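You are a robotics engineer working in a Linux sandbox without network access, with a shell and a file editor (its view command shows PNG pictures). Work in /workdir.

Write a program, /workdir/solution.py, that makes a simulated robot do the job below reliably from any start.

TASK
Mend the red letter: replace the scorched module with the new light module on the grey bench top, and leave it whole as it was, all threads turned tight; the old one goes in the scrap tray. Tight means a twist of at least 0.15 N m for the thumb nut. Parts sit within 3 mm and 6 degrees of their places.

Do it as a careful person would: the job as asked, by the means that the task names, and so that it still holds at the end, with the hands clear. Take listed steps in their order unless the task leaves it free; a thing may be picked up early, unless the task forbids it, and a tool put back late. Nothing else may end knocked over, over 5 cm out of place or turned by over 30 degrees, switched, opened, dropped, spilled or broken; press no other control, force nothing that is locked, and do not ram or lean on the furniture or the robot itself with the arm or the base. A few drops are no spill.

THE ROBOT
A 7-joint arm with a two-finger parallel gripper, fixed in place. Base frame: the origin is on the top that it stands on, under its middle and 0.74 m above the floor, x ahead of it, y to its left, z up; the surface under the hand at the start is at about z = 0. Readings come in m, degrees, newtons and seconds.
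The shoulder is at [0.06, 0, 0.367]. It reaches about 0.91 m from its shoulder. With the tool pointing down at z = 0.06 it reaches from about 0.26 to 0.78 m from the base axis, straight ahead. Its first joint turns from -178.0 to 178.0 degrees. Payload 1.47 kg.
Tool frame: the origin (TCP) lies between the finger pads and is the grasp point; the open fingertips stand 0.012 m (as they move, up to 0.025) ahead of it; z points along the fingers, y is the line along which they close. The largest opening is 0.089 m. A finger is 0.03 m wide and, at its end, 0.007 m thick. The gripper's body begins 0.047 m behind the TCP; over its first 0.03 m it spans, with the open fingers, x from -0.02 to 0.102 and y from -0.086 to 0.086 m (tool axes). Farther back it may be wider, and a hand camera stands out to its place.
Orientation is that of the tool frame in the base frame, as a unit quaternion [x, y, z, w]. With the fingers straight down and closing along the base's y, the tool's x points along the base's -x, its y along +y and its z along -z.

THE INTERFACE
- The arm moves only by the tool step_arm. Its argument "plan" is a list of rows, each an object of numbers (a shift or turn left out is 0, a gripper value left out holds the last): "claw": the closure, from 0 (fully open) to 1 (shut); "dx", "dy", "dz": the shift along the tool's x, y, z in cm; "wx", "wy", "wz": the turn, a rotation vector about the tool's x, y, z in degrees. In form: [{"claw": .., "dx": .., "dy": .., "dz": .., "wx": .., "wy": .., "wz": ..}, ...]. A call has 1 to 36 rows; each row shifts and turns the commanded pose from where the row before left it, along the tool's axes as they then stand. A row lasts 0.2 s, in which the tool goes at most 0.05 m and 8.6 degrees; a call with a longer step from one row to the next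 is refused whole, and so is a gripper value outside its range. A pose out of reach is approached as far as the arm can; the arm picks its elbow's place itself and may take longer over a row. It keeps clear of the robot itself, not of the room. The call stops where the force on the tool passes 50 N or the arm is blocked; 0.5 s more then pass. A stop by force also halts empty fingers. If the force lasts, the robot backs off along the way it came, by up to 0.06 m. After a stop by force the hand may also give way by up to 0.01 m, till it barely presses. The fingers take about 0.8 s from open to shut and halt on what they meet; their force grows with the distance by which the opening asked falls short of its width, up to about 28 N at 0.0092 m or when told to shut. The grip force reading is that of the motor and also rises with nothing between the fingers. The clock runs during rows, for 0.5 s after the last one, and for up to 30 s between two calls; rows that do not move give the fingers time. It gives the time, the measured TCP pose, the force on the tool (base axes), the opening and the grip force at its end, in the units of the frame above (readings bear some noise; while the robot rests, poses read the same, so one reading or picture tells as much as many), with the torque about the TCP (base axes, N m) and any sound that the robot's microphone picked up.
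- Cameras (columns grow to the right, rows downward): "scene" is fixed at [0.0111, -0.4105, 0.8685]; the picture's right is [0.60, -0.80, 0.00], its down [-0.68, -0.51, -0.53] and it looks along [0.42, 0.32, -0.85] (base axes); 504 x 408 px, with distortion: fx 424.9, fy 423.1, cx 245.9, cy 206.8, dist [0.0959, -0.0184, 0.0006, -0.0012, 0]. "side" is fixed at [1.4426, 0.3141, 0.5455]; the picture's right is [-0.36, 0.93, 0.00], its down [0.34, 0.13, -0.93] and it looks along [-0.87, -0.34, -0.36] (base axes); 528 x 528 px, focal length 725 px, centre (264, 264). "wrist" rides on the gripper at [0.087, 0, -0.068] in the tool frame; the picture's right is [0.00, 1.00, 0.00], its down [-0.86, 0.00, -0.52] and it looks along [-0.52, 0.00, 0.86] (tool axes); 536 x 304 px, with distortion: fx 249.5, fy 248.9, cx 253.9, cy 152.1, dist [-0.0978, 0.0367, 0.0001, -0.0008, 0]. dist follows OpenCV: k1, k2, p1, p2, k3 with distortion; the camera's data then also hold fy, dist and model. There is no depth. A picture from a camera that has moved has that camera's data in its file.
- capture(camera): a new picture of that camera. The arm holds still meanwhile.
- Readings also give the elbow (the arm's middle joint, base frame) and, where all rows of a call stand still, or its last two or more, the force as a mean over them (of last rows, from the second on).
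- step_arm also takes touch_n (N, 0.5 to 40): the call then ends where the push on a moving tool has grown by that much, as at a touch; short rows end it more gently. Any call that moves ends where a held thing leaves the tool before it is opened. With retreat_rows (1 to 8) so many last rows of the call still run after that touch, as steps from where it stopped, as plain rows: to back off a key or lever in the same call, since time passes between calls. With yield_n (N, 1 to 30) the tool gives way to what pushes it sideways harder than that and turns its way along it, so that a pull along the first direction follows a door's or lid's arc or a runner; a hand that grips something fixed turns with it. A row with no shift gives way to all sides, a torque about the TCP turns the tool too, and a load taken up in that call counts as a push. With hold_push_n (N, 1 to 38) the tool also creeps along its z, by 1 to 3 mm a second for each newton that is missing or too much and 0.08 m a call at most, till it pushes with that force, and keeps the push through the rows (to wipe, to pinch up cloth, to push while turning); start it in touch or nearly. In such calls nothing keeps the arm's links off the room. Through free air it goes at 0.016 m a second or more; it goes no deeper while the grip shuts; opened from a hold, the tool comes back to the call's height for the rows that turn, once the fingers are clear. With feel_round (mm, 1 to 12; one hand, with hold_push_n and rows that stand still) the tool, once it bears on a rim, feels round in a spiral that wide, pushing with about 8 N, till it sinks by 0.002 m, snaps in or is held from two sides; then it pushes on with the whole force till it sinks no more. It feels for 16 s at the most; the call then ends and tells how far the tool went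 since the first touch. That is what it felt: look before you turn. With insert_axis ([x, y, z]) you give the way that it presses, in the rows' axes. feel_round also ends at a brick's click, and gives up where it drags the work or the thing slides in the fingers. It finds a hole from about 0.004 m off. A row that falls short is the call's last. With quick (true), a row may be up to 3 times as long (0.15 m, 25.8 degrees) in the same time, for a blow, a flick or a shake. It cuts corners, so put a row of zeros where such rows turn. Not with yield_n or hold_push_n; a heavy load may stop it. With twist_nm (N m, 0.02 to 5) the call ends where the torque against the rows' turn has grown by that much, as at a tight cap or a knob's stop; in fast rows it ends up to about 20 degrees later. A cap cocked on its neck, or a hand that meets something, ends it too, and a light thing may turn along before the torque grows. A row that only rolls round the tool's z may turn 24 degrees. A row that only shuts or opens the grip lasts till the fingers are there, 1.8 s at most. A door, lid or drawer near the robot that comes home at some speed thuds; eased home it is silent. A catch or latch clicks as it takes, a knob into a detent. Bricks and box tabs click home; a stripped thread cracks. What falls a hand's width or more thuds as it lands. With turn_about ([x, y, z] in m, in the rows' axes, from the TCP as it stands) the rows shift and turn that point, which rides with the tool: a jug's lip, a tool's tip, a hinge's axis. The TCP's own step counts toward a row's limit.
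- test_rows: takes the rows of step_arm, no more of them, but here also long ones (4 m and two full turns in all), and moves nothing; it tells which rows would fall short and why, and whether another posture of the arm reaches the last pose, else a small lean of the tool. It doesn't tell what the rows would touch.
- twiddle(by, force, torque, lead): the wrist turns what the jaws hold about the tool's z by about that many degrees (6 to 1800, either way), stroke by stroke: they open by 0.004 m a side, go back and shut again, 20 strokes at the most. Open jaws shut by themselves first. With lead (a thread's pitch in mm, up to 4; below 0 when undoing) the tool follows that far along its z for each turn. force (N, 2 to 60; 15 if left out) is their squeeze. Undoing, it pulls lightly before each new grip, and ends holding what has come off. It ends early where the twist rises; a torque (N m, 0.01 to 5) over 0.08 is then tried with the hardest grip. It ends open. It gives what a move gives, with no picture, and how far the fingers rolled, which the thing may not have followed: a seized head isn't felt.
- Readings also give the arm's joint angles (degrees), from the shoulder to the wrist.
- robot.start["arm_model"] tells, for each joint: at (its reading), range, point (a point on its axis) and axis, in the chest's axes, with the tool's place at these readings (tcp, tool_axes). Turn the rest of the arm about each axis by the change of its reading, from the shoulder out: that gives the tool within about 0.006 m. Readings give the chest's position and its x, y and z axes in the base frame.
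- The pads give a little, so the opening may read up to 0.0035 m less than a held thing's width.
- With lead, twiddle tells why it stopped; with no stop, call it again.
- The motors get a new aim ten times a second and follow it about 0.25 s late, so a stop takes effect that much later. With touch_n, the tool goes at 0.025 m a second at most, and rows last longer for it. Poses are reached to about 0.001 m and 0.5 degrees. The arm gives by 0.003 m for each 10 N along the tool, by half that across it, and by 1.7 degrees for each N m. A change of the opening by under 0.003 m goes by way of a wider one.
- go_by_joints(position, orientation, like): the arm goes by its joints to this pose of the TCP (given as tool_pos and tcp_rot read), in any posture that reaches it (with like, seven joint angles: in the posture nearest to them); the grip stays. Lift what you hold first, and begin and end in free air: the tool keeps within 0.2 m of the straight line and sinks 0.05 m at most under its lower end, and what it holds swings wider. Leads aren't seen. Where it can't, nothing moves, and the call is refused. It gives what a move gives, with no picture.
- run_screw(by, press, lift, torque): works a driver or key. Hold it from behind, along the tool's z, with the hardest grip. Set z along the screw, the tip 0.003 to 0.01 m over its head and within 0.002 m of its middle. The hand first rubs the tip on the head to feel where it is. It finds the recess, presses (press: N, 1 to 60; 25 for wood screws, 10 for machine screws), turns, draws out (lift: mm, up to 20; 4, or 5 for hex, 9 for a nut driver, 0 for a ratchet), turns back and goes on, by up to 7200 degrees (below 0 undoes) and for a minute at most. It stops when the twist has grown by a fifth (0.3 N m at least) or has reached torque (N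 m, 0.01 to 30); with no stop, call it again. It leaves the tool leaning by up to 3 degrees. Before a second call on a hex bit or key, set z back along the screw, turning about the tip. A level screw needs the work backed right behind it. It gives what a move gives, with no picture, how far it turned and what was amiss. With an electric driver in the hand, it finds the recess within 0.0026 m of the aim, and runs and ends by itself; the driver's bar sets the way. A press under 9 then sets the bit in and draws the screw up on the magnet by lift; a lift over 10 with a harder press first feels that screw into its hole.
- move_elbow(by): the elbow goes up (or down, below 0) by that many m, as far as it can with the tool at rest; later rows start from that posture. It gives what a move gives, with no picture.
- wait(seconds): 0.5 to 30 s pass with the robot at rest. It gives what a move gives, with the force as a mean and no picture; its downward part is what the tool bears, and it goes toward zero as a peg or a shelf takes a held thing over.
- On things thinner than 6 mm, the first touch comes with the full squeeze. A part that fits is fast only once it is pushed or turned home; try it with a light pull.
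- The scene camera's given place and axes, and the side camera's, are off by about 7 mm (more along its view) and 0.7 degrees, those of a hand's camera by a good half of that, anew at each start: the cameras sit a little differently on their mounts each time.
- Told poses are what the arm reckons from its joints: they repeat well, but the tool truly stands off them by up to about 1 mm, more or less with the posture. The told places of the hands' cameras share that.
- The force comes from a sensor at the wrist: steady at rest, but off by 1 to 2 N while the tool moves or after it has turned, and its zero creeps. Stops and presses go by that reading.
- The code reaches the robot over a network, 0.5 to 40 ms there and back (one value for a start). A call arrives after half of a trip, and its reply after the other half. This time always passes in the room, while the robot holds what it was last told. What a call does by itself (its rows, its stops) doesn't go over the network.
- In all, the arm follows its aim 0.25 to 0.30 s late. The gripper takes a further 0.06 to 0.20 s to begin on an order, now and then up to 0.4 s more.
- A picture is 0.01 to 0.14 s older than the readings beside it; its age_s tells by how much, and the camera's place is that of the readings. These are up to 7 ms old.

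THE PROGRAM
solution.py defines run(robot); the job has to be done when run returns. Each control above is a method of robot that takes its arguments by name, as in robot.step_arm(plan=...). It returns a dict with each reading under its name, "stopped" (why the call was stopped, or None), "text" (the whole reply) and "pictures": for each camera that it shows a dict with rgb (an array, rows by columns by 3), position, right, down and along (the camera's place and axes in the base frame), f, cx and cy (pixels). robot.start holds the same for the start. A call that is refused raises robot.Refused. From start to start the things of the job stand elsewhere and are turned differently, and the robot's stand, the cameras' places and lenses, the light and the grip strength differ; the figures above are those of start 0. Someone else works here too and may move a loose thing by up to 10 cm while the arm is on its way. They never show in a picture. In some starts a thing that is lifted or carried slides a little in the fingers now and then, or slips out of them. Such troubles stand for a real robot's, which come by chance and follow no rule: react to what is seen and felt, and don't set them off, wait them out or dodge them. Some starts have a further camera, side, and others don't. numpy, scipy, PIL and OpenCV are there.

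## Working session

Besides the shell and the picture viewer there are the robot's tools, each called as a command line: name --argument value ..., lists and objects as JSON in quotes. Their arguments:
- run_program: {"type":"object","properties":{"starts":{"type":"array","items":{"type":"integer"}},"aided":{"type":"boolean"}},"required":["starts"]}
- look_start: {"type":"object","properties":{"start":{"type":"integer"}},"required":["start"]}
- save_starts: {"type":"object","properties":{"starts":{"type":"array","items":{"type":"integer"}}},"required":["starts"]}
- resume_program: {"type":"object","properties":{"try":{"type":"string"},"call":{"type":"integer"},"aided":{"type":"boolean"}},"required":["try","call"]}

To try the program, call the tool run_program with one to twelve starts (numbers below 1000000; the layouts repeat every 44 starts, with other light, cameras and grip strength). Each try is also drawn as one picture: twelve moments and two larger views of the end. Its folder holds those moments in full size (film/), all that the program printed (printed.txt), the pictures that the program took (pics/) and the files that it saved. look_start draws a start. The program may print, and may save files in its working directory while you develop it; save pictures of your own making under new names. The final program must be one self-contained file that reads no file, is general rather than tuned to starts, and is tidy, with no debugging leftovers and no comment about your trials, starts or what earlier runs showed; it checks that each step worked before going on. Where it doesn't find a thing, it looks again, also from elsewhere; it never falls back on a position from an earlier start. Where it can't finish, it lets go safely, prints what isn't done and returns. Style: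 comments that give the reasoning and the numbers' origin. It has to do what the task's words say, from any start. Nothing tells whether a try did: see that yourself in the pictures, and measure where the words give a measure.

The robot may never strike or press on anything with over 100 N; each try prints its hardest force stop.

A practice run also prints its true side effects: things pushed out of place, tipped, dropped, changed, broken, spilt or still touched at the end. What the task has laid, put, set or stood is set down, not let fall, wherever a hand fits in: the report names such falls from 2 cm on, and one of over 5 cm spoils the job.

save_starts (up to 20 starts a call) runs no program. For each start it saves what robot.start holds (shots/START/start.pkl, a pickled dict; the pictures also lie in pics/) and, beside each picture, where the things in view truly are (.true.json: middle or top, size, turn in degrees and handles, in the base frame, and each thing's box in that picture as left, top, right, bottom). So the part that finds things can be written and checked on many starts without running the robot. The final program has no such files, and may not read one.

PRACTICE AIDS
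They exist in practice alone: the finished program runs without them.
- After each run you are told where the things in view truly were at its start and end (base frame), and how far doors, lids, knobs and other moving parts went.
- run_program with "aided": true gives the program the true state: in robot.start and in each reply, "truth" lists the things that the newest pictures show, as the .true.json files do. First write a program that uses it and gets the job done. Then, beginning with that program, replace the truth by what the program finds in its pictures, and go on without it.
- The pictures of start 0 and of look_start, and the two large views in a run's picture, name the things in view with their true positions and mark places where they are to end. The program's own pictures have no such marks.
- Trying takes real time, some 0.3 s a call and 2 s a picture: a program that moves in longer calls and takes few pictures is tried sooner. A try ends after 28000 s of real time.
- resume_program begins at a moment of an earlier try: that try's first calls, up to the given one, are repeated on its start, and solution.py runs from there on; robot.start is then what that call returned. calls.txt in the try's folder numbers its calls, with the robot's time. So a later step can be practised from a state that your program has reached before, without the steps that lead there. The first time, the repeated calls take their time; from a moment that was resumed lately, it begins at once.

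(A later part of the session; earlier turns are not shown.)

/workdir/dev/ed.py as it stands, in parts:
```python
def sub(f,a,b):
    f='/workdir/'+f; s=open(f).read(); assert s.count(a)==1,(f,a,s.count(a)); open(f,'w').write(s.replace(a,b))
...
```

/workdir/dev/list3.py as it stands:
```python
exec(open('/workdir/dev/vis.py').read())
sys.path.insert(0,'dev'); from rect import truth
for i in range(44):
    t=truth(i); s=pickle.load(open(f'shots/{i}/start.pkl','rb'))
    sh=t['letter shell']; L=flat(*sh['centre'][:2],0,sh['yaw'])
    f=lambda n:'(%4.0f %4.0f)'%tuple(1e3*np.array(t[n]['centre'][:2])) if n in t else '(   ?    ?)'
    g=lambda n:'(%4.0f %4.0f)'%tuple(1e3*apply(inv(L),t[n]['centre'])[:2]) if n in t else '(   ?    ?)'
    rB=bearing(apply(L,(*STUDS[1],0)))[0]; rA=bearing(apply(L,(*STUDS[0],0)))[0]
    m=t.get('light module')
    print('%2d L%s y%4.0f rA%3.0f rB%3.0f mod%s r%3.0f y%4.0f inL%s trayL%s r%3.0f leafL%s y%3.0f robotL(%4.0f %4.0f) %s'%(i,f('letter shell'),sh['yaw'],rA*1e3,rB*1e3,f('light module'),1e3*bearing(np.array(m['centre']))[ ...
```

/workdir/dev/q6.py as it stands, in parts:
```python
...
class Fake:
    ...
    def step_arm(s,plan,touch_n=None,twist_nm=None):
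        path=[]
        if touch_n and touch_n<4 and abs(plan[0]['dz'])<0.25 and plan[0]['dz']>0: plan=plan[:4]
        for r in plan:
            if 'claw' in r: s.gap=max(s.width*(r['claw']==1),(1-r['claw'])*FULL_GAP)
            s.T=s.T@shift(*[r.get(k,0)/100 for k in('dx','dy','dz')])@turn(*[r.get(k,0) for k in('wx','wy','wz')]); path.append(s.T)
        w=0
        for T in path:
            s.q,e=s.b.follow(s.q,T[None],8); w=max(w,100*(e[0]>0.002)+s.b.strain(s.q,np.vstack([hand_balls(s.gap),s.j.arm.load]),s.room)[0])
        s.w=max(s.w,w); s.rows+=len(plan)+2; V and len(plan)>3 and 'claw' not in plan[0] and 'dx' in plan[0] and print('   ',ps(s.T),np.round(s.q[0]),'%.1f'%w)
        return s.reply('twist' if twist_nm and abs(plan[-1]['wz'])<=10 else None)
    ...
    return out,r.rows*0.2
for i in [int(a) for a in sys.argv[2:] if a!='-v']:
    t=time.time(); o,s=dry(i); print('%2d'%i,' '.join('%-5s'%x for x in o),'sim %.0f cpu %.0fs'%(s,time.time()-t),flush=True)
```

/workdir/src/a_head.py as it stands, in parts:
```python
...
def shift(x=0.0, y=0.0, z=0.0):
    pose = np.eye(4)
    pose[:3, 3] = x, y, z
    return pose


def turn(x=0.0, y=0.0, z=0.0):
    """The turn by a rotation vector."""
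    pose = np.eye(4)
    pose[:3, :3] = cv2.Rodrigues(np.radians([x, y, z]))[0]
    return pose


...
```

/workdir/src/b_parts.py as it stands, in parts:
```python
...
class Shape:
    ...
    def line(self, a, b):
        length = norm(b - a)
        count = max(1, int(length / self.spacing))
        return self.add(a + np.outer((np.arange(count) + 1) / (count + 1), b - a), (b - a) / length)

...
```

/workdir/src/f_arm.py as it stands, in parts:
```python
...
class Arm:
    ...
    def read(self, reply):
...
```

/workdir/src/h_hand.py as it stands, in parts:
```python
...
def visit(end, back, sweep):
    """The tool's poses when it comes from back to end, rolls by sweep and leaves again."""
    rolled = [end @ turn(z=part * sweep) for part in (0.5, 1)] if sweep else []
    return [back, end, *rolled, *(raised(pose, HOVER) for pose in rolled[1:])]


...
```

```bash
cd /workdir; ls; ls -d */*start* | tail -30; cat dev/lg.sh
```

```text
dev
log.txt
pics
runs
shots
solution.py
src
start0
runs/011_start14
runs/011_start18
runs/011_start42
runs/012_start18
runs/013_start14
runs/013_start15
runs/013_start18
runs/013_start34
runs/013_start42
runs/013_start8
runs/014_start15
runs/014_start42
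runs/014_start44
runs/014_start45
runs/014_start46
runs/014_start51
runs/014_start66
runs/014_start67
runs/014_start72
runs/014_start75
runs/014_start8
runs/014_start87
runs/015_start10
runs/015_start14
runs/015_start18
runs/015_start26
runs/015_start30
runs/015_start41
runs/015_start58
runs/015_start62
#!/bin/bash
# lg.sh run from to : compact log
sed -e "s/{'stopped': .stopped in row \([0-9]*\): the force on the tool changed.*/STOP\1/" -e "s/{'stopped': .stopped in row \([0-9]*\): the \(torque\|twist\).*/TWIST\1/" -e 's/ q \[[^]]*\]//' -e 's/, /,/g' -e 's/^[0-9]* //' runs/$1/log.txt | grep -v "cap wrist\|^  File\|^      *[~^]" | awk -v a="$2" -v b="$3" '/^#[0-9]+/{n=substr($1,2)+0} n>=a && n<=b' | cut -c1-${4:-170}
```

```bash
cd /workdir; for r in 014_start8 014_start45 014_start67; do echo $r; grep -A40 ">> unscrew" runs/$r/log.txt | grep "^[0-9]* #" | grep -v cap | sed -e 's/ F \[.*\] g/ g/' | sed -n '3,22p;40,56p' | cut -c1-150; done
```

```text
014_start8
84 #32 step n=3 t58 (396.8 402.6 112.9 y60.1 t0.1) g36.7/0 q [36, 30, 15, 116, -13, 36, -1] 
84 #33 step n=3 t60 (395.5 403.1 112.9 y60.0 t0.3) g36.7/0 q [36, 30, 15, 115, -13, 36, -1] 
85 #34 step n=3 t61 (396.2 403.6 112.7 y60.0 t0.2) g36.7/0 q [36, 30, 15, 116, -13, 36, -1] 
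86 #35 step n=3 t62 (396.6 402.6 113.1 y60.0 t0.2) g36.7/0 q [36, 30, 15, 116, -13, 36, -1] 
88 #36 step touch_n=4 n=9 t64 (396.0 402.8 78.0 y60.0 t0.2) g36.7/0 q [37, 35, 13, 115, -15, 31, 0] 
92 #37 step n=1 t65 (395.4 402.7 77.7 y60.1 t0.2) g22.6/28 q [37, 35, 14, 115, -15, 32, 0] 
98 #38 step n=5 t67 (396.0 403.2 77.9 y150.3 t0.0) g22.6/28 q [21, 39, 30, 114, -33, 36, -78] 
106 #39 step n=6 t70 (394.0 403.8 78.3 y60.2 t0.3) g22.6/28 q [38, 35, 13, 115, -14, 32, 0] 
120 #40 step n=9 t72 (395.3 402.7 78.8 y-120.0 t0.0) g22.6/27 q [7, 47, 46, 112, -50, 43, -157] 
126 #41 step n=10 t76 (396.0 403.3 79.2 y59.8 t0.4) g22.6/28 q [36, 35, 14, 115, -15, 32, 0] 
140 #42 step n=9 t78 (395.2 401.5 79.5 y-119.9 t0.4) g22.6/28 q [7, 46, 45, 112, -49, 43, -158] 
149 #43 step n=10 t82 (395.3 402.9 79.2 y59.9 t0.3) g22.6/28 q [37, 35, 13, 115, -14, 32, 0] 
164 #44 step n=9 t84 (395.3 402.7 79.7 y-119.7 t0.2) g22.6/28 q [7, 47, 46, 112, -50, 44, -157] 
171 #45 step n=10 t88 (395.3 403.2 80.1 y59.8 t0.2) g22.6/28 q [36, 35, 14, 115, -15, 32, 1] 
184 #46 step n=9 t90 (395.3 402.2 80.4 y-119.7 t0.2) g22.6/28 q [7, 47, 46, 112, -49, 44, -158] 
189 #47 step n=10 t94 (395.7 403.2 80.3 y60.1 t0.5) g22.6/27 q [36, 35, 14, 115, -15, 32, 0] 
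198 #48 step n=9 t96 (395.5 402.4 80.9 y-119.9 t0.3) g22.6/28 q [6, 47, 46, 112, -50, 44, -157] 
202 #49 step n=10 t100 (395.8 403.5 80.6 y60.3 t0.3) g22.6/28 q [35, 35, 15, 115, -16, 32, 1] 
214 #50 step n=9 t102 (395.3 402.6 81.0 y-119.6 t0.4) g22.6/28 q [7, 47, 46, 112, -49, 44, -158] 
221 #51 step n=10 t106 (395.7 403.2 81.6 y60.1 t0.4) g22.6/27 q [36, 35, 14, 115, -15, 32, 0] 
361 #80 step n=1 t169 (238.8 299.7 77.1 y59.7 t0.1) g22.6/28 q [23, 16, 30, 152, -31, 16, 22] 
371 #81 step n=5 t170 (239.9 299.6 77.5 y149.6 t0.2) g22.6/28 q [5, 22, 46, 150, -48, 21, -55] 
377 #82 step n=6 t173 (238.7 299.2 77.6 y59.3 t0.5) g22.6/28 q [24, 16, 30, 152, -29, 16, 21] 
389 #83 step n=9 t175 (239.2 299.2 78.2 y-120.3 t0.2) g22.6/28 q [-11, 32, 60, 148, -64, 31, -135] 
394 #84 step n=10 t179 (239.0 299.4 78.3 y59.7 t0.4) g22.6/28 q [22, 16, 30, 152, -30, 16, 21] 
405 #85 step n=9 t181 (238.7 298.7 78.7 y-120.3 t0.3) g22.6/27 q [-12, 32, 60, 148, -64, 31, -135] 
409 #86 step n=10 t185 (239.0 299.2 78.6 y59.5 t0.3) g22.6/28 q [22, 16, 31, 152, -30, 16, 21] 
420 #87 step n=9 t187 (239.0 299.0 78.6 y-120.3 t0.3) g22.6/28 q [-12, 32, 61, 148, -64, 31, -135] 
425 #88 step n=10 t191 (239.2 299.9 79.0 y59.7 t0.3) g22.6/28 q [22, 16, 31, 152, -30, 16, 21] 
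436 #89 step n=9 t193 (239.1 299.3 79.4 y-120.3 t0.3) g22.6/28 q [-12, 32, 61, 148, -64, 32, -136] 
442 #90 step n=10 t196 (238.8 299.4 79.3 y59.5 t0.2) g22.6/28 q [22, 16, 31, 152, -30, 16, 21] 
454 #91 step n=9 t199 (238.6 299.8 79.8 y-120.2 t0.1) g22.6/28 q [-12, 32, 61, 148, -64, 31, -135] 
461 #92 step n=10 t202 (238.1 299.6 80.0 y59.5 t0.4) g22.6/28 q [22, 16, 32, 152, -30, 16, 21] 
469 #93 step n=9 t204 (239.0 298.5 80.4 y-120.3 t0.2) g22.6/28 q [-12, 32, 61, 148, -63, 32, -136] 
474 #94 step n=10 t209 (238.9 299.6 80.9 y59.3 t0.3) g22.6/28 q [21, 16, 32, 152, -29, 16, 21] 
482 #95 step n=9 t211 (239.1 299.0 81.4 y-120.4 t0.1) g22.6/28 q [-13, 32, 62, 148, -63, 31, -136] 
487 #96 step n=10 t215 (239.0 299.6 81.0 y59.5 t0.3) g22.6/28 q [21, 16, 32, 152, -29, 17, 21] 
014_start45
89 #32 step n=3 t63 (404.8 -197.2 112.5 y-60.3 t0.1) g37.2/0 q [5, 15, -32, 144, 19, 25, 17] 
92 #33 step touch_n=4 n=9 t65 (405.4 -196.2 78.7 y-59.9 t0.1) g37.2/0 q [0, 21, -25, 143, 27, 20, 10] 
95 #34 step n=1 t67 (404.1 -196.8 78.8 y-59.9 t0.1) g22.7/28 q [0, 21, -26, 143, 27, 20, 10] 
103 #35 step n=5 t68 (405.1 -197.5 78.9 y30.0 t0.3) g22.7/28 q [-20, 19, -8, 144, 8, 18, -66] 
110 #36 step n=6 t71 (404.8 -196.4 78.9 y-59.9 t0.3) g22.7/28 q [0, 21, -26, 143, 28, 20, 9] 
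124 #37 step n=9 t73 (405.2 -196.7 79.3 y120.1 t0.2) g22.7/28 q [-41, 19, 9, 144, -10, 18, -142] 
131 #38 step n=10 t77 (404.9 -196.3 80.2 y-60.0 t0.4) g22.7/28 q [-1, 21, -25, 143, 27, 20, 11] 
143 #39 step n=9 t80 (404.4 -195.7 80.5 y120.3 t0.3) g22.7/28 q [-40, 18, 9, 144, -9, 18, -144] 
150 #40 step n=10 t83 (405.4 -197.2 80.3 y-60.0 t0.2) g22.7/28 q [0, 21, -26, 143, 27, 20, 11] 
161 #41 step n=9 t86 (404.0 -194.9 81.0 y120.4 t0.3) g22.7/28 q [-39, 18, 8, 144, -7, 18, -145] 
172 #42 step n=10 t90 (405.2 -197.4 80.8 y-60.1 t0.4) g22.7/28 q [-1, 20, -25, 143, 26, 20, 11] 
185 #43 step n=9 t92 (403.7 -195.0 81.3 y120.3 t0.3) g22.7/28 q [-40, 18, 9, 144, -8, 18, -144] 
192 #44 step n=10 t96 (404.7 -196.9 80.5 y-59.8 t0.4) g22.7/28 q [0, 21, -26, 143, 27, 20, 10] 
203 #45 step n=9 t98 (404.1 -195.8 81.1 y120.3 t0.3) g22.7/28 q [-41, 18, 9, 144, -9, 18, -143] 
209 #46 step n=10 t102 (404.7 -197.0 81.6 y-60.0 t0.2) g22.7/28 q [0, 20, -26, 143, 26, 20, 11] 
218 #47 step n=9 t104 (404.2 -195.8 81.9 y120.1 t0.2) g22.7/28 q [-39, 18, 8, 144, -8, 18, -144] 
222 #48 step n=10 t108 (404.8 -197.2 82.1 y-60.0 t0.1) g22.7/27 q [1, 21, -26, 143, 27, 20, 10] 
230 #49 step n=9 t110 (404.0 -195.6 82.2 y120.3 t0.1) g22.7/28 q [-40, 18, 9, 144, -9, 19, -144] 
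236 #50 step n=10 t114 (404.7 -196.4 82.7 y-60.1 t0.3) g22.7/28 q [-2, 20, -24, 143, 23, 20, 13] 
243 #51 step n=9 t117 (404.4 -196.1 83.1 y120.4 t0.4) g22.7/28 q [-40, 18, 9, 144, -9, 18, -144] 
370 #80 step n=5 t180 (301.8 -40.6 78.3 y-59.7 t0.4) g22.7/28 q [-65, 38, 70, 154, 105, -37, -48] 
377 #81 step n=6 t183 (301.9 -40.7 78.5 y-149.8 t0.4) g22.7/28 q [-50, 25, 55, 151, 122, -24, 26] 
389 #82 step n=9 t186 (301.6 -41.0 78.8 y30.2 t0.2) g22.7/28 q [-71, 49, 76, 156, 97, -48, -134] 
398 #83 step n=10 t189 (302.3 -40.6 78.5 y-150.0 t0.3) g22.7/28 q [-51, 25, 55, 151, 122, -25, 27] 
410 #84 step n=9 t192 (301.9 -41.2 78.9 y30.3 t0.3) g22.7/28 q [-71, 50, 76, 156, 97, -49, -134] 
416 #85 step n=10 t195 (302.8 -40.5 79.2 y-149.6 t0.3) g22.7/28 q [-51, 25, 56, 151, 122, -25, 27] 
426 #86 step n=9 t197 (301.7 -41.0 79.7 y30.4 t0.4) g22.7/27 q [-71, 50, 76, 156, 97, -49, -134] 
431 #87 step n=10 t201 (302.2 -40.7 79.7 y-150.0 t0.2) g22.7/28 q [-53, 26, 58, 152, 121, -26, 28] 
439 #88 step n=9 t203 (301.8 -40.8 80.2 y30.2 t0.2) g22.7/27 q [-72, 51, 76, 156, 97, -49, -134] 
445 #89 step n=10 t207 (302.2 -40.4 80.3 y-149.8 t0.0) g22.7/28 q [-54, 26, 58, 151, 121, -26, 27] 
456 #90 step n=9 t209 (301.7 -40.7 80.7 y30.3 t0.1) g22.7/28 q [-72, 51, 77, 156, 97, -50, -134] 
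460 #91 step n=10 t213 (302.3 -40.6 80.6 y-150.0 t0.3) g22.7/28 q [-54, 27, 59, 152, 120, -27, 30] 
466 #92 step n=9 t215 (302.1 -40.8 81.2 y30.4 t0.2) g22.7/28 q [-72, 52, 77, 156, 97, -50, -134] 
470 #93 step n=10 t219 (302.5 -40.6 81.1 y-149.7 t0.2) g22.7/28 q [-55, 27, 60, 152, 119, -27, 29] 
482 #94 step n=9 t221 (301.7 -40.9 81.5 y30.0 t0.3) g22.7/28 q [-72, 52, 77, 156, 97, -50, -134] 
487 #95 step n=10 t225 (302.6 -40.4 82.1 y-150.0 t0.2) g22.7/28 q [-58, 28, 62, 152, 118, -28, 31] 
495 #96 step n=9 t227 (301.2 -41.3 82.5 y30.3 t0.3) g22.7/28 q [-72, 52, 77, 156, 97, -51, -134] 
014_start67
85 #31 step n=3 t54 (204.2 -346.2 113.0 y-89.8 t0.4) g36.8/0 q [-49, 10, -17, 149, 7, 22, 18] 
87 #32 step touch_n=4 n=9 t57 (204.0 -346.6 77.9 y-89.8 t0.5) g36.8/0 q [-53, 17, -12, 148, 14, 16, 12] 
90 #33 step n=1 t58 (204.2 -346.5 77.8 y-90.2 t0.3) g22.8/28 q [-52, 17, -13, 148, 14, 16, 12] 
99 #34 step n=5 t59 (204.1 -346.7 78.1 y0.1 t0.3) g22.8/28 q [-72, 16, 3, 148, -3, 16, -66] 
106 #35 step n=6 t62 (204.4 -346.5 78.0 y-90.0 t0.5) g22.8/28 q [-53, 17, -12, 148, 14, 16, 12] 
117 #36 step n=9 t65 (204.5 -346.8 78.5 y89.8 t0.2) g22.8/28 q [-94, 18, 22, 147, -23, 17, -141] 
124 #37 step n=10 t68 (204.0 -347.0 78.8 y-90.3 t0.7) g22.8/27 q [-53, 17, -12, 148, 15, 16, 12] 
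135 #38 step n=9 t71 (204.0 -346.5 79.1 y90.0 t0.1) g22.8/29 q [-93, 18, 22, 147, -21, 17, -142] 
143 #39 step n=10 t74 (204.0 -346.4 79.3 y-90.2 t0.5) g22.8/28 q [-54, 16, -11, 148, 13, 16, 13] 
154 #40 step n=9 t77 (204.1 -346.7 79.8 y89.8 t0.3) g22.8/28 q [-92, 17, 21, 148, -20, 17, -143] 
160 #41 step n=10 t80 (204.1 -346.0 79.7 y-90.0 t0.6) g22.8/28 q [-53, 16, -12, 148, 14, 17, 12] 
171 #42 step n=9 t82 (204.5 -346.5 80.2 y89.9 t0.3) g22.8/28 q [-93, 17, 22, 148, -22, 17, -142] 
178 #43 step n=10 t86 (204.1 -346.2 80.1 y-90.3 t0.5) g22.8/28 q [-55, 16, -11, 148, 12, 16, 14] 
188 #44 step n=9 t88 (204.2 -345.8 80.6 y90.2 t0.2) g22.8/28 q [-92, 17, 21, 148, -20, 18, -143] 
195 #45 step n=10 t92 (204.1 -346.2 80.8 y-90.2 t0.3) g22.8/28 q [-53, 16, -12, 148, 12, 17, 14] 
205 #46 step n=9 t95 (204.1 -345.8 81.3 y90.2 t0.2) g22.8/28 q [-94, 17, 22, 148, -22, 18, -142] 
211 #47 step n=10 t98 (203.9 -346.1 81.0 y-90.3 t0.4) g22.8/28 q [-55, 16, -10, 148, 12, 16, 14] 
220 #48 step n=9 t100 (203.8 -345.7 81.4 y90.3 t0.2) g22.8/28 q [-92, 17, 21, 148, -20, 18, -143] 
226 #49 step n=10 t104 (203.8 -346.3 81.5 y-90.3 t0.5) g22.8/28 q [-54, 16, -11, 148, 13, 17, 13] 
233 #50 step n=9 t106 (203.8 -345.7 82.0 y90.1 t0.3) g22.8/28 q [-94, 17, 23, 148, -21, 18, -142] 
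358 #79 step n=4 t166 (101.7 -190.5 77.9 y-89.7 t0.2) g22.8/28 q [-122, 17, 61, 162, 120, -18, -94] 
365 #80 step n=5 t168 (102.0 -190.8 78.1 y-149.7 t0.3) g22.8/28 q [-107, 14, 44, 159, 136, -15, -52] 
376 #81 step n=7 t170 (101.9 -190.5 78.3 y-29.5 t0.3) g22.8/28 q [-123, 18, 63, 163, 118, -18, -151] 
383 #82 step n=8 t174 (102.4 -190.8 78.3 y-149.9 t0.5) g22.8/28 q [-97, 13, 30, 156, 150, -13, -68] 
393 #83 step n=7 t176 (101.9 -190.8 78.5 y-29.7 t0.4) g22.8/28 q [-123, 18, 63, 163, 118, -18, -151] 
400 #84 step n=8 t179 (102.5 -190.9 78.3 y-149.9 t0.2) g22.8/28 q [-98, 14, 31, 156, 149, -14, -68] 
412 #85 step n=7 t181 (102.3 -190.3 78.4 y-29.3 t0.3) g22.8/28 q [-123, 18, 63, 163, 118, -18, -151] 
417 #86 step n=8 t184 (102.4 -191.1 78.1 y-149.6 t0.4) g22.8/28 q [-98, 13, 31, 156, 149, -14, -68] 
427 #87 step n=7 t187 (102.1 -191.5 78.5 y-29.8 t0.4) g22.8/29 q [-124, 18, 64, 163, 118, -18, -151] 
434 #88 step n=8 t190 (102.1 -190.9 79.4 y-149.9 t0.5) g22.8/28 q [-98, 13, 31, 157, 149, -14, -67] 
443 #89 step n=7 t192 (101.9 -190.7 79.6 y-29.5 t0.2) g22.8/28 q [-125, 18, 64, 163, 119, -19, -152] 
451 #90 step n=8 t196 (102.6 -190.8 80.3 y-149.8 t0.3) g22.8/27 q [-99, 13, 32, 156, 150, -14, -68] 
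457 #91 step n=7 t198 (102.3 -190.6 80.4 y-29.8 t0.3) g22.8/28 q [-124, 18, 64, 162, 120, -19, -152] 
462 #92 step n=8 t202 (102.1 -191.0 79.3 y-149.7 t0.5) g22.8/28 q [-98, 13, 31, 156, 150, -14, -68] 
469 #93 step n=7 t204 (102.4 -190.8 79.5 y-29.7 t0.4) g22.8/28 q [-124, 18, 64, 163, 118, -18, -151] 
473 #94 step n=8 t208 (102.2 -191.0 79.6 y-150.0 t0.2) g22.8/28 q [-99, 13, 32, 156, 149, -14, -68] 
480 #95 step n=7 t209 (102.0 -190.9 79.8 y-29.7 t0.2) g22.8/28 q [-125, 18, 65, 163, 119, -19, -152] 
```

```bash
cd /workdir; python - <<'E'
s=open('dev/q6.py').read()
s=s.replace("s.T=s.T@shift(*[r.get(k,0)/100 for k in('dx','dy','dz')])@turn(*[r.get(k,0) for k in('wx','wy','wz')]); path.append(s.T)",
"T0=s.T; s.T=s.T@shift(*[r.get(k,0)/100 for k in('dx','dy','dz')])@turn(*[r.get(k,0) for k in('wx','wy','wz')]); path+=line(T0,s.T,0.05,4 if 'dx' not in r else 9)")
s=s.replace("V and len(plan)>3 and 'claw' not in plan[0] and 'dx' in plan[0] and","V and len(plan)>3 and ('-r' in sys.argv or 'dx' in plan[0]) and").replace("if a!='-v'","if a[0]!='-'")
open('dev/q6.py','w').write(s)
E
OMP_NUM_THREADS=1 python dev/q6.py 1 5 -v -r | sed -n '/off the second thumb nut$/,/take off the shell/p' | head -60
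```

```text
take off the second thumb nut
    (206.0 -265.0 170.0 yaw 90.00 tilt 180.00) [ -95.  -18.   37.  162.   19.   34. -165.] 0.0
    (206.0 -265.0 320.0 yaw 90.00 tilt 180.00) [ -93.  -38.   27.  148.   18.   68. -167.] 0.6
    J [ -64.  -16.  -10.  145.  -22.   31. -126.]
    J [-34.   5. -48. 143. -61.  -5. -84.]
    J [  -5.   27.  -86.  140. -101.  -41.  -43.]
    J [  24.   49. -123.  138. -140.  -78.   -1.]
    (152.0 -191.0 117.9 yaw 60.00 tilt 180.00) [   8.   35.  -90.  160. -116.  -39.  -19.] 0.0
    (152.0 -191.0 77.9 yaw 60.00 tilt 180.00) [  -7.   32.  -73.  162. -103.  -31.  -32.] 0.0
    (152.0 -191.0 78.2 yaw 150.00 tilt 180.00) [ -23.   20.  -56.  158. -123.  -19. -103.] 0.0
    (152.0 -191.0 78.2 yaw 60.00 tilt 180.00) [  -7.   32.  -74.  162. -103.  -31.  -32.] 0.0
    (152.0 -191.0 78.7 yaw -120.00 tilt 180.00) [ -42.   16.  -32.  153. -149.  -16. -164.] 0.5
    (152.0 -191.0 78.7 yaw 60.00 tilt 180.00) [  -6.   32.  -74.  162. -103.  -32.  -32.] 0.4
    (152.0 -191.0 79.2 yaw -120.00 tilt 180.00) [ -42.   16.  -33.  153. -148.  -16. -164.] 0.4
    (152.0 -191.0 79.2 yaw 60.00 tilt 180.00) [  -6.   33.  -75.  162. -103.  -32.  -32.] 0.3
    (152.0 -191.0 79.7 yaw -120.00 tilt 180.00) [ -41.   16.  -33.  153. -148.  -16. -165.] 0.3
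    (152.0 -191.0 79.7 yaw 60.00 tilt 180.00) [  -5.   33.  -75.  162. -103.  -33.  -32.] 0.2
    (152.0 -191.0 80.2 yaw -120.00 tilt 180.00) [ -40.   16.  -34.  153. -147.  -16. -165.] 0.2
    (152.0 -191.0 80.2 yaw 60.00 tilt 180.00) [  -5.   34.  -75.  162. -103.  -34.  -32.] 0.2
    (152.0 -191.0 80.7 yaw -120.00 tilt 180.00) [ -39.   16.  -35.  153. -146.  -16. -166.] 0.2
    (152.0 -191.0 80.7 yaw 60.00 tilt 180.00) [  -4.   34.  -76.  162. -102.  -34.  -32.] 0.1
    (152.0 -191.0 81.2 yaw -120.00 tilt 180.00) [ -38.   16.  -36.  153. -146.  -17. -167.] 0.4
    (152.0 -191.0 81.2 yaw 60.00 tilt 180.00) [  -4.   35.  -76.  162. -102.  -35.  -32.] 0.3
    (152.0 -191.0 81.7 yaw -120.00 tilt 180.00) [ -37.   16.  -38.  154. -145.  -17. -167.] 0.7
    (152.0 -191.0 81.7 yaw 60.00 tilt 180.00) [  -3.   35.  -77.  162. -102.  -35.  -32.] 0.6
    (152.0 -191.0 82.2 yaw -120.00 tilt 180.00) [ -37.   16.  -39.  154. -145.  -17. -168.] 1.1
    (152.0 -191.0 82.2 yaw 60.00 tilt 180.00) [  -3.   36.  -77.  162. -102.  -36.  -33.] 1.0
    (152.0 -191.0 82.7 yaw -120.00 tilt 180.00) [ -36.   16.  -40.  154. -144.  -17. -169.] 1.7
    (152.0 -191.0 82.7 yaw 60.00 tilt 180.00) [  -2.   37.  -77.  162. -102.  -36.  -33.] 1.5
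    (152.0 -191.0 83.2 yaw -120.00 tilt 180.00) [ -35.   16.  -41.  154. -144.  -17. -170.] 2.3
    (152.0 -191.0 83.2 yaw 60.00 tilt 180.00) [  -2.   37.  -78.  162. -102.  -37.  -33.] 2.1
    (152.0 -191.0 83.7 yaw -120.00 tilt 180.00) [ -34.   16.  -42.  154. -143.  -17. -170.] 3.0
    (152.0 -191.0 83.7 yaw 60.00 tilt 180.00) [  -2.   38.  -78.  162. -101.  -38.  -33.] 2.7
    (152.0 -191.0 83.9 yaw -120.00 tilt 180.00) [ -33.   16.  -43.  154. -142.  -18. -171.] 3.8
    (152.0 -191.0 83.9 yaw 60.00 tilt 180.00) [  -1.   38.  -78.  162. -101.  -38.  -33.] 3.8
    (152.0 -191.0 83.9 yaw -120.00 tilt 180.00) [ -32.   16.  -44.  154. -141.  -18. -172.] 5.0
    (152.0 -191.0 89.9 yaw -120.00 tilt 180.00) [ -29.   15.  -47.  154. -144.  -19. -169.] 4.4
    (141.0 -290.0 67.9 yaw -165.00 tilt 180.00) [ -38.   34.  -48.  138. -123.  -30. -149.] 0.0
    (141.0 -290.0 42.9 yaw -165.00 tilt 180.00) [ -45.   36.  -42.  139. -117.  -26. -155.] 0.0
    (141.0 -290.0 38.9 yaw -165.00 tilt 180.00) [ -46.   36.  -41.  139. -117.  -26. -157.] 0.0
    (141.0 -290.0 78.9 yaw -165.00 tilt 180.00) [ -36.   33.  -51.  138. -126.  -31. -147.] 0.0
take off the shell
```

```bash
cd /workdir; python - <<'E'
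exec(open('/workdir/dev/ed.py').read())
sub('h_hand','''    rolled = [end @ turn(z=part * sweep) for part in (0.5, 1)] if sweep else []
''','''    # The posture creeps over many strokes, so there must be room for a tenth more.
    rolled = [end @ turn(z=part * sweep) for part in (0.55, 1.1)] if sweep else []
''')
E
cat dev/ed.py; grep -n "tenth more" src/*.py
(OMP_NUM_THREADS=1 python dev/q6.py 1 0 1 3 5 6 8 11 12 13 17 > /tmp/a.txt &  OMP_NUM_THREADS=1 python dev/q6.py 1 24 25 28 29 33 35 38 40 42 2 > /tmp/b.txt; wait; cat /tmp/a.txt /tmp/b.txt)
```

```text
def sub(f,a,b):
    f='/workdir/'+f; s=open(f).read(); assert s.count(a)==1,(f,a,s.count(a)); open(f,'w').write(s.replace(a,b))
def between(f,a,b,new):
    f='/workdir/'+f; s=open(f).read(); i=s.index(a); j=s.index(b,i) if b else len(s); open(f,'w').write(s[:i]+new+s[j:])
 0 0     0     5JJJJ 0     0     0     0JJJc2.0 0     0     0     0JJJJ 0     sim 558 cpu 29s
 1 0     0     0JJJ  0JJJJ 0     0     1JJJc2.0c0.4 0     0     0     1     1     sim 580 cpu 29s
 3 0     0     0JJJ  0JJJJ 0     0     0     0     0     0     1J    0     sim 516 cpu 20s
 5 0     0     5JJJJ 0JJJJJ 0     0     0     0     0JJ   0     2JJ   0     sim 531 cpu 21s
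 6 1     0     0JJJ  0JJJJJ 0     0     35    1     0     1     1JJ   0     sim 536 cpu 20s
 8 0     0     0     0     0     0     FAIL fit the new module: the arm has no room for the move sim 307 cpu 10s
11 0     0     0JJJJ 0JJJJ 0     0     1c0.7 0     0     0     0JJJJ 0     sim 550 cpu 22s
12 0     0     0JJJJ 0JJJJ 0     0     0J    0JJJ  0     0     1J    0     sim 518 cpu 21s
13 0     0     7JJJJ 0JJJJ 0     0     0JJ   0JJJ  0     0     0JJJ  0     sim 527 cpu 21s
17 0     0     5JJJJ 0JJJJJ 0     0     0     0     0     0     2JJ   0     sim 529 cpu 20s
24 0     0     0JJJ  0JJJJ 1     3     0JJ   0JJJJ 0     0     0     0     sim 526 cpu 19s
25 0     0     5JJJJ 0JJJJJ 0     0     1JJJJ 0JJJ  0     0     2JJ   0     sim 534 cpu 21s
28 0JJ   0JJJJ 7JJJJJJc1.0 1JJJJJ 1     1     0JJc1.4 1J    1JJJ  0JJJ  4JJJJ 4     sim 571 cpu 28s
29 0     0     7JJJJ 0JJJJ 0     0     0J    0JJJ  0     0     0JJJ  0     sim 526 cpu 21s
33 2JJJJJ 0     7JJJJ 0JJJJ 0     0     1JJ   0     0JJJJ 0     1J    0     sim 523 cpu 20s
35 0     0     1JJJJ 0JJJJJ 0     0     0JJ   0     0JJJJ 0     2     0     sim 537 cpu 19s
38 0     0     0JJJJ 0JJJJJ 0     0     0c1.0 0     0     0     1JJJ  0     sim 555 cpu 23s
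40 0     0     0JJJ  0JJJJ 0     0     0JJ   0JJJ  0     0     0JJJ  0     sim 524 cpu 21s
42 0     0     0JJJJ 0JJJJ 0     0J    0     0     0     0     1J    0     sim 517 cpu 21s
 2 0JJ   0     2JJJJc4.0 1JJJJJ 0     0     1     0     1     0     5JJJ  0     sim 561 cpu 21sTraceback (most recent call last):
  File "<stdin>", line 2, in <module>
  File "<string>", line 2, in sub
FileNotFoundError: [Errno 2] No such file or directory: '/workdir/h_hand'
```

```bash
cd /workdir; python - <<'E'
exec(open('/workdir/dev/ed.py').read())
sub('src/h_hand.py','''    rolled = [end @ turn(z=part * sweep) for part in (0.5, 1)] if sweep else []
''','''    # The posture creeps over many strokes, so there must be room for a tenth more.
    rolled = [end @ turn(z=part * sweep) for part in (0.55, 1.1)] if sweep else []
''')
E
(OMP_NUM_THREADS=1 python dev/q6.py 1 6 -v | sed -n '/^fit the new/,/put back the refl/p' > /tmp/a.txt &  OMP_NUM_THREADS=1 python dev/q6.py 1 8 -v | sed -n '/^put the scor/,/put back the refl/p' > /tmp/b.txt; wait; cat /tmp/a.txt /tmp/b.txt); python dev/list3.py | head -50
```

```text
fit the new module
    (62.0 -262.0 150.0 yaw 136.00 tilt 180.00) [-80. -19. -12. 170.  -8.  29. 140.] 0.0
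    (62.0 -262.0 113.4 yaw 55.19 tilt 180.00) [ -29.  -18.  -73.  168.  -46.   24. -114.] 0.0
    (62.0 -262.0 69.8 yaw 119.00 tilt 180.00) [  15.  -18. -122.  163.  -68.   17. -160.] 0.6
    (62.0 -262.0 29.8 yaw 119.00 tilt 180.00) [  28.  -31. -137.  157.  -92.   20. -142.] 0.0
    (62.0 -262.0 69.8 yaw 119.00 tilt 180.00) [  16.  -18. -123.  164.  -67.   16. -161.] 0.2
    (304.0 -197.0 67.8 yaw 90.00 tilt 180.00) [  -1.   15.  -29.  158.   39.   12. -157.] 34.5
    (304.0 -197.0 49.8 yaw 90.00 tilt 180.00) [  -8.   20.  -20.  156.   48.    9. -165.] 0.0
    (304.0 -197.0 87.8 yaw 90.00 tilt 180.00) [   8.   10.  -41.  159.   27.   15. -148.] 0.0
put back the reflector plate
put the scorched module in the scrap tray
    (322.0 561.9 150.0 yaw 15.00 tilt 180.00) [ 75.  41. -13.  89.  11.  51.  44.] 0.0
    (315.0 356.0 170.0 yaw 15.00 tilt 180.00) [ 74.  10. -19. 135.   5.  36.  35.] 0.0
    (297.0 404.0 83.3 yaw 0.00 tilt 180.00) [ 76.  27. -15. 128.  15.  26.  48.] 0.0
    (297.0 404.0 43.3 yaw 0.00 tilt 180.00) [ 73.  34. -12. 127.  18.  21.  46.] 0.0
    (297.0 404.0 83.3 yaw 0.00 tilt 180.00) [ 76.  27. -15. 128.  15.  26.  48.] 0.0
    (323.0 564.0 64.3 yaw 39.00 tilt 180.00) [70. 51. -6. 87.  7. 42. 22.] 0.0
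    (323.0 564.0 39.3 yaw 39.00 tilt 180.00) [70. 54. -6. 86.  7. 40. 22.] 0.1
    (323.0 564.0 35.3 yaw 39.00 tilt 180.00) [70. 54. -6. 86.  7. 40. 22.] 0.1
    (323.0 564.0 75.3 yaw 39.00 tilt 180.00) [70. 49. -6. 88.  7. 43. 22.] 0.0
fit the new module
    (255.0 148.0 150.0 yaw -96.00 tilt 180.00) [ 67. -27. -39. 172. -31.  33. 154.] 0.2
    (255.0 148.0 69.8 yaw 91.00 tilt 180.00) [ 133.  -20. -116.  166.  -74.   19.   -2.] 0.2
    (255.0 148.0 29.8 yaw 91.00 tilt 180.00) [ 146.  -33. -132.  159.  -97.   24.   15.] 0.0
    (255.0 148.0 69.8 yaw 91.00 tilt 180.00) [ 134.  -19. -117.  166.  -73.   18.   -2.] 0.2
    (297.0 404.0 67.8 yaw -0.00 tilt 180.00) [111.  45. -50. 124.  58.  40.  20.] 6.7
    (297.0 404.0 49.8 yaw -0.00 tilt 180.00) [109.  47. -47. 123.  60.  38.  19.] 0.0
    (297.0 404.0 87.8 yaw -0.00 tilt 180.00) [113.  42. -53. 125.  55.  41.  22.] 0.0
put back the reflector plate
 0 L( 306 -165) y 180 rA384 rB212 mod(  39 -155) r156 y  50 inL( 267  -10) trayL(-354  -76) r607 leafL( -57  261) y  0 robotL( 246 -165) S
 1 L( 356 -115) y 180 rA397 rB245 mod(  91 -156) r159 y  16 inL( 265   41) trayL(-276   -1) r583 leafL(   ?    ?) y  0 robotL( 296 -115) S
 2 L( 256 -165) y 180 rA347 rB169 mod( 302   87) r257 y -16 inL( -46 -252) trayL(-218    5) r448 leafL(  25  258) y  0 robotL( 196 -165) S
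 3 L( 256 -265) y 180 rA425 rB238 mod(  11 -341) r345 y -80 inL( 245   76) trayL(-292   16) r563 leafL(-113  258) y -3 robotL( 196 -265) S
 4 L( 256 -215) y 180 rA385 rB200 mod(  18 -304) r307 y 167 inL( 238   89) trayL(-257   21) r511 leafL(   ?    ?) y  0 robotL( 196 -215) S
 5 L( 206 -265) y 180 rA398 rB212 mod(  -8 -287) r295 y 179 inL( 214   22) trayL(-285 -132) r451 leafL(  34  262) y -2 robotL( 146 -265) S
 6 L( 256 -215) y-180 rA385 rB200 mod(  62 -262) r262 y 119 inL( 194   47) trayL(-298  -33) r526 leafL( -33  249) y  3 robotL( 196 -215) S
 7 L( 315  356) y -90 rA526 rB352 mod( 210   91) r175 y -32 inL( 265 -105) trayL(   ?    ?) r  0 leafL(  73  270) y -2 robotL( 356 -255) S
 8 L( 315  356) y -90 rA526 rB352 mod( 255  148) r245 y -89 inL( 208  -60) trayL(-208    8) r622 leafL( -18  282) y  1 robotL( 356 -255) S
 9 L( 315  356) y -90 rA526 rB352 mod( 293  139) r271 y-155 inL( 217  -22) trayL(-250  -23) r649 leafL(   ?    ?) y  0 robotL( 356 -255) S
10 L( 206 -315) y 180 rA442 rB258 mod(   1 -393) r397 y  91 inL( 205   78) trayL(-266 -165) r438 leafL(   ?    ?) y  0 robotL( 146 -315) S
11 L( 306 -165) y 180 rA384 rB212 mod(  58 -167) r167 y  -7 inL( 248    2) trayL(   ?    ?) r  0 leafL(  32  260) y -6 robotL( 246 -165) S
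12 L( 256 -265) y 180 rA425 rB238 mod(  -6 -225) r234 y 122 inL( 262  -40) trayL(   ?    ?) r  0 leafL( -23  251) y  4 robotL( 196 -265) S
13 L( 306 -215) y 180 rA418 rB238 mod( 118 -265) r271 y -50 inL( 188   50) trayL(-311   87) r634 leafL(-119  273) y  1 robotL( 246 -215) S
14 L( 306 -315) y 180 rA494 rB308 mod(  55 -315) r315 y-174 inL( 251    0) trayL(-272   33) r624 leafL( -99  243) y -1 robotL( 246 -315) S
15 L( 474   29) y-135 rA506 rB326 mod( 346 -130) r314 y-143 inL( 203   22) trayL(   ?    ?) r  0 leafL(  46  261) y -1 robotL( 313 -272) S
16 L( 306 -265) y 180 rA455 rB271 mod( 142 -290) r301 y  37 inL( 164   25) trayL(-348 -146) r606 leafL(   ?    ?) y  0 robotL( 246 -265) S
17 L( 206 -265) y 180 rA398 rB212 mod(  54 -282) r282 y-138 inL( 152   17) trayL(-282   74) r546 leafL(  95  259) y -5 robotL( 146 -265) S
18 L( 306 -315) y-180 rA494 rB308 mod( 425  -49) r368 y   5 inL(-119 -266) trayL(-283 -153) r553 leafL(  53  252) y  3 robotL( 246 -315) S
19 L( 206 -315) y 180 rA442 rB258 mod( -12 -158) r174 y 169 inL( 218 -157) trayL(-229   10) r496 leafL(   ?    ?) y  0 robotL( 146 -315) S
20 L( 315  356) y -90 rA526 rB352 mod( 257  187) r272 y -54 inL( 169  -58) trayL(   ?    ?) r  0 leafL(   9  277) y -1 robotL( 356 -255) S
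21 L( 256 -265) y 180 rA425 rB238 mod(  52 -292) r292 y-138 inL( 204   27) trayL(-311 -157) r518 leafL(   ?    ?) y  0 robotL( 196 -265) S
22 L( 256 -165) y 180 rA347 rB169 mod(  89 -243) r245 y -25 inL( 167   78) trayL(-252  -27) r469 leafL(   ?    ?) y  0 robotL( 196 -165) S
23 L( 156 -265) y 180 rA376 rB196 mod( -24 -250) r264 y  39 inL( 180  -15) trayL(   ?    ?) r  0 leafL( -24  271) y -1 robotL(  96 -265) S
24 L( 256 -215) y 180 rA385 rB200 mod( -11 -225) r236 y-152 inL( 267   10) trayL(-263  -43) r490 leafL(   ?    ?) y  0 robotL( 196 -215) S
25 L( 206 -265) y 180 rA398 rB212 mod(  45 -212) r213 y -71 inL( 161  -53) trayL(-224   55) r489 leafL(  16  262) y  3 robotL( 146 -265) S
26 L( 256 -315) y-180 rA466 rB280 mod(  42 -283) r284 y   0 inL( 214  -32) trayL(   ?    ?) r  0 leafL(   3  262) y -2 robotL( 196 -315) S
27 L( 306 -215) y 180 rA418 rB238 mod( 381   28) r322 y -35 inL( -75 -243) trayL(-270 -103) r528 leafL(   ?    ?) y  0 robotL( 246 -215) S
28 L( 256 -115) y 180 rA314 rB148 mod(  14 -212) r217 y -85 inL( 242   97) trayL(   ?    ?) r  0 leafL(  30  246) y -2 robotL( 196 -115) S
29 L( 306 -215) y 180 rA418 rB238 mod( 152 -242) r259 y -46 inL( 154   27) trayL(   ?    ?) r  0 leafL(  15  283) y -1 robotL( 246 -215) S
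30 L( 156 -315) y 180 rA423 rB245 mod( -38 -383) r395 y 175 inL( 194   68) trayL(-287 -156) r415 leafL(   1  253) y  3 robotL(  96 -315) S
31 L( 256 -165) y 180 rA347 rB169 mod(   2 -204) r212 y -10 inL( 254   39) trayL(   ?    ?) r  0 leafL(  -0  247) y -2 robotL( 196 -165) S
32 L( 256 -215) y 180 rA385 rB200 mod( 308   45) r252 y -79 inL( -52 -260) trayL(-244  -79) r461 leafL(   ?    ?) y  0 robotL( 196 -215) S
33 L( 306 -215) y-180 rA418 rB238 mod(  63 -204) r204 y-135 inL( 243  -11) trayL(-351 -132) r603 leafL(   ?    ?) y  0 robotL( 246 -215) S
34 L( 444  315) y   0 rA520 rB500 mod( 624  295) r636 y   8 inL( 180  -20) trayL(   ?    ?) r  0 leafL(   ?    ?) y  0 robotL(-384 -315) S
35 L( 206 -265) y 180 rA398 rB212 mod(  62 -256) r256 y 143 inL( 144   -9) trayL(-369  -51) r558 leafL(   2  258) y  3 robotL( 146 -265) S
36 L( 474   29) y-135 rA506 rB326 mod( 282  -11) r222 y-147 inL( 164 -107) trayL(   ?    ?) r  0 leafL( -69  257) y -2 robotL( 313 -272) S
37 L( 315  356) y -90 rA526 rB352 mod( 281  189) r291 y -82 inL( 167  -34) trayL(   ?    ?) r  0 leafL(  17  250) y  2 robotL( 356 -255) S
38 L( 256 -215) y 180 rA385 rB200 mod(  45 -177) r178 y -49 inL( 211  -38) trayL(   ?    ?) r  0 leafL(  54  250) y  1 robotL( 196 -215) S
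39 L( 306 -165) y 180 rA384 rB212 mod( 164 -259) r279 y  95 inL( 142   94) trayL(-321   33) r601 leafL( -84  264) y -2 robotL( 246 -165) S
40 L( 256 -265) y 180 rA425 rB238 mod(  33 -335) r336 y 170 inL( 223   70) trayL(-309   51) r596 leafL(  93  255) y  4 robotL( 196 -265) S
41 L( 256 -315) y 180 rA466 rB280 mod(  91 -326) r327 y  86 inL( 165   11) trayL(-226   52) r559 leafL(   ?    ?) y  0 robotL( 196 -315) S
42 L( 306 -265) y 180 rA455 rB271 mod( 338  -77) r288 y -11 inL( -32 -188) trayL(-199 -171) r455 leafL(  24  261) y -1 robotL( 246 -265) S
43 L( 206 -265) y 180 rA398 rB212 mod(  42 -153) r154 y-179 inL( 164 -112) trayL(   ?    ?) r  0 leafL( -45  247) y -3 robotL( 146 -265) S
```

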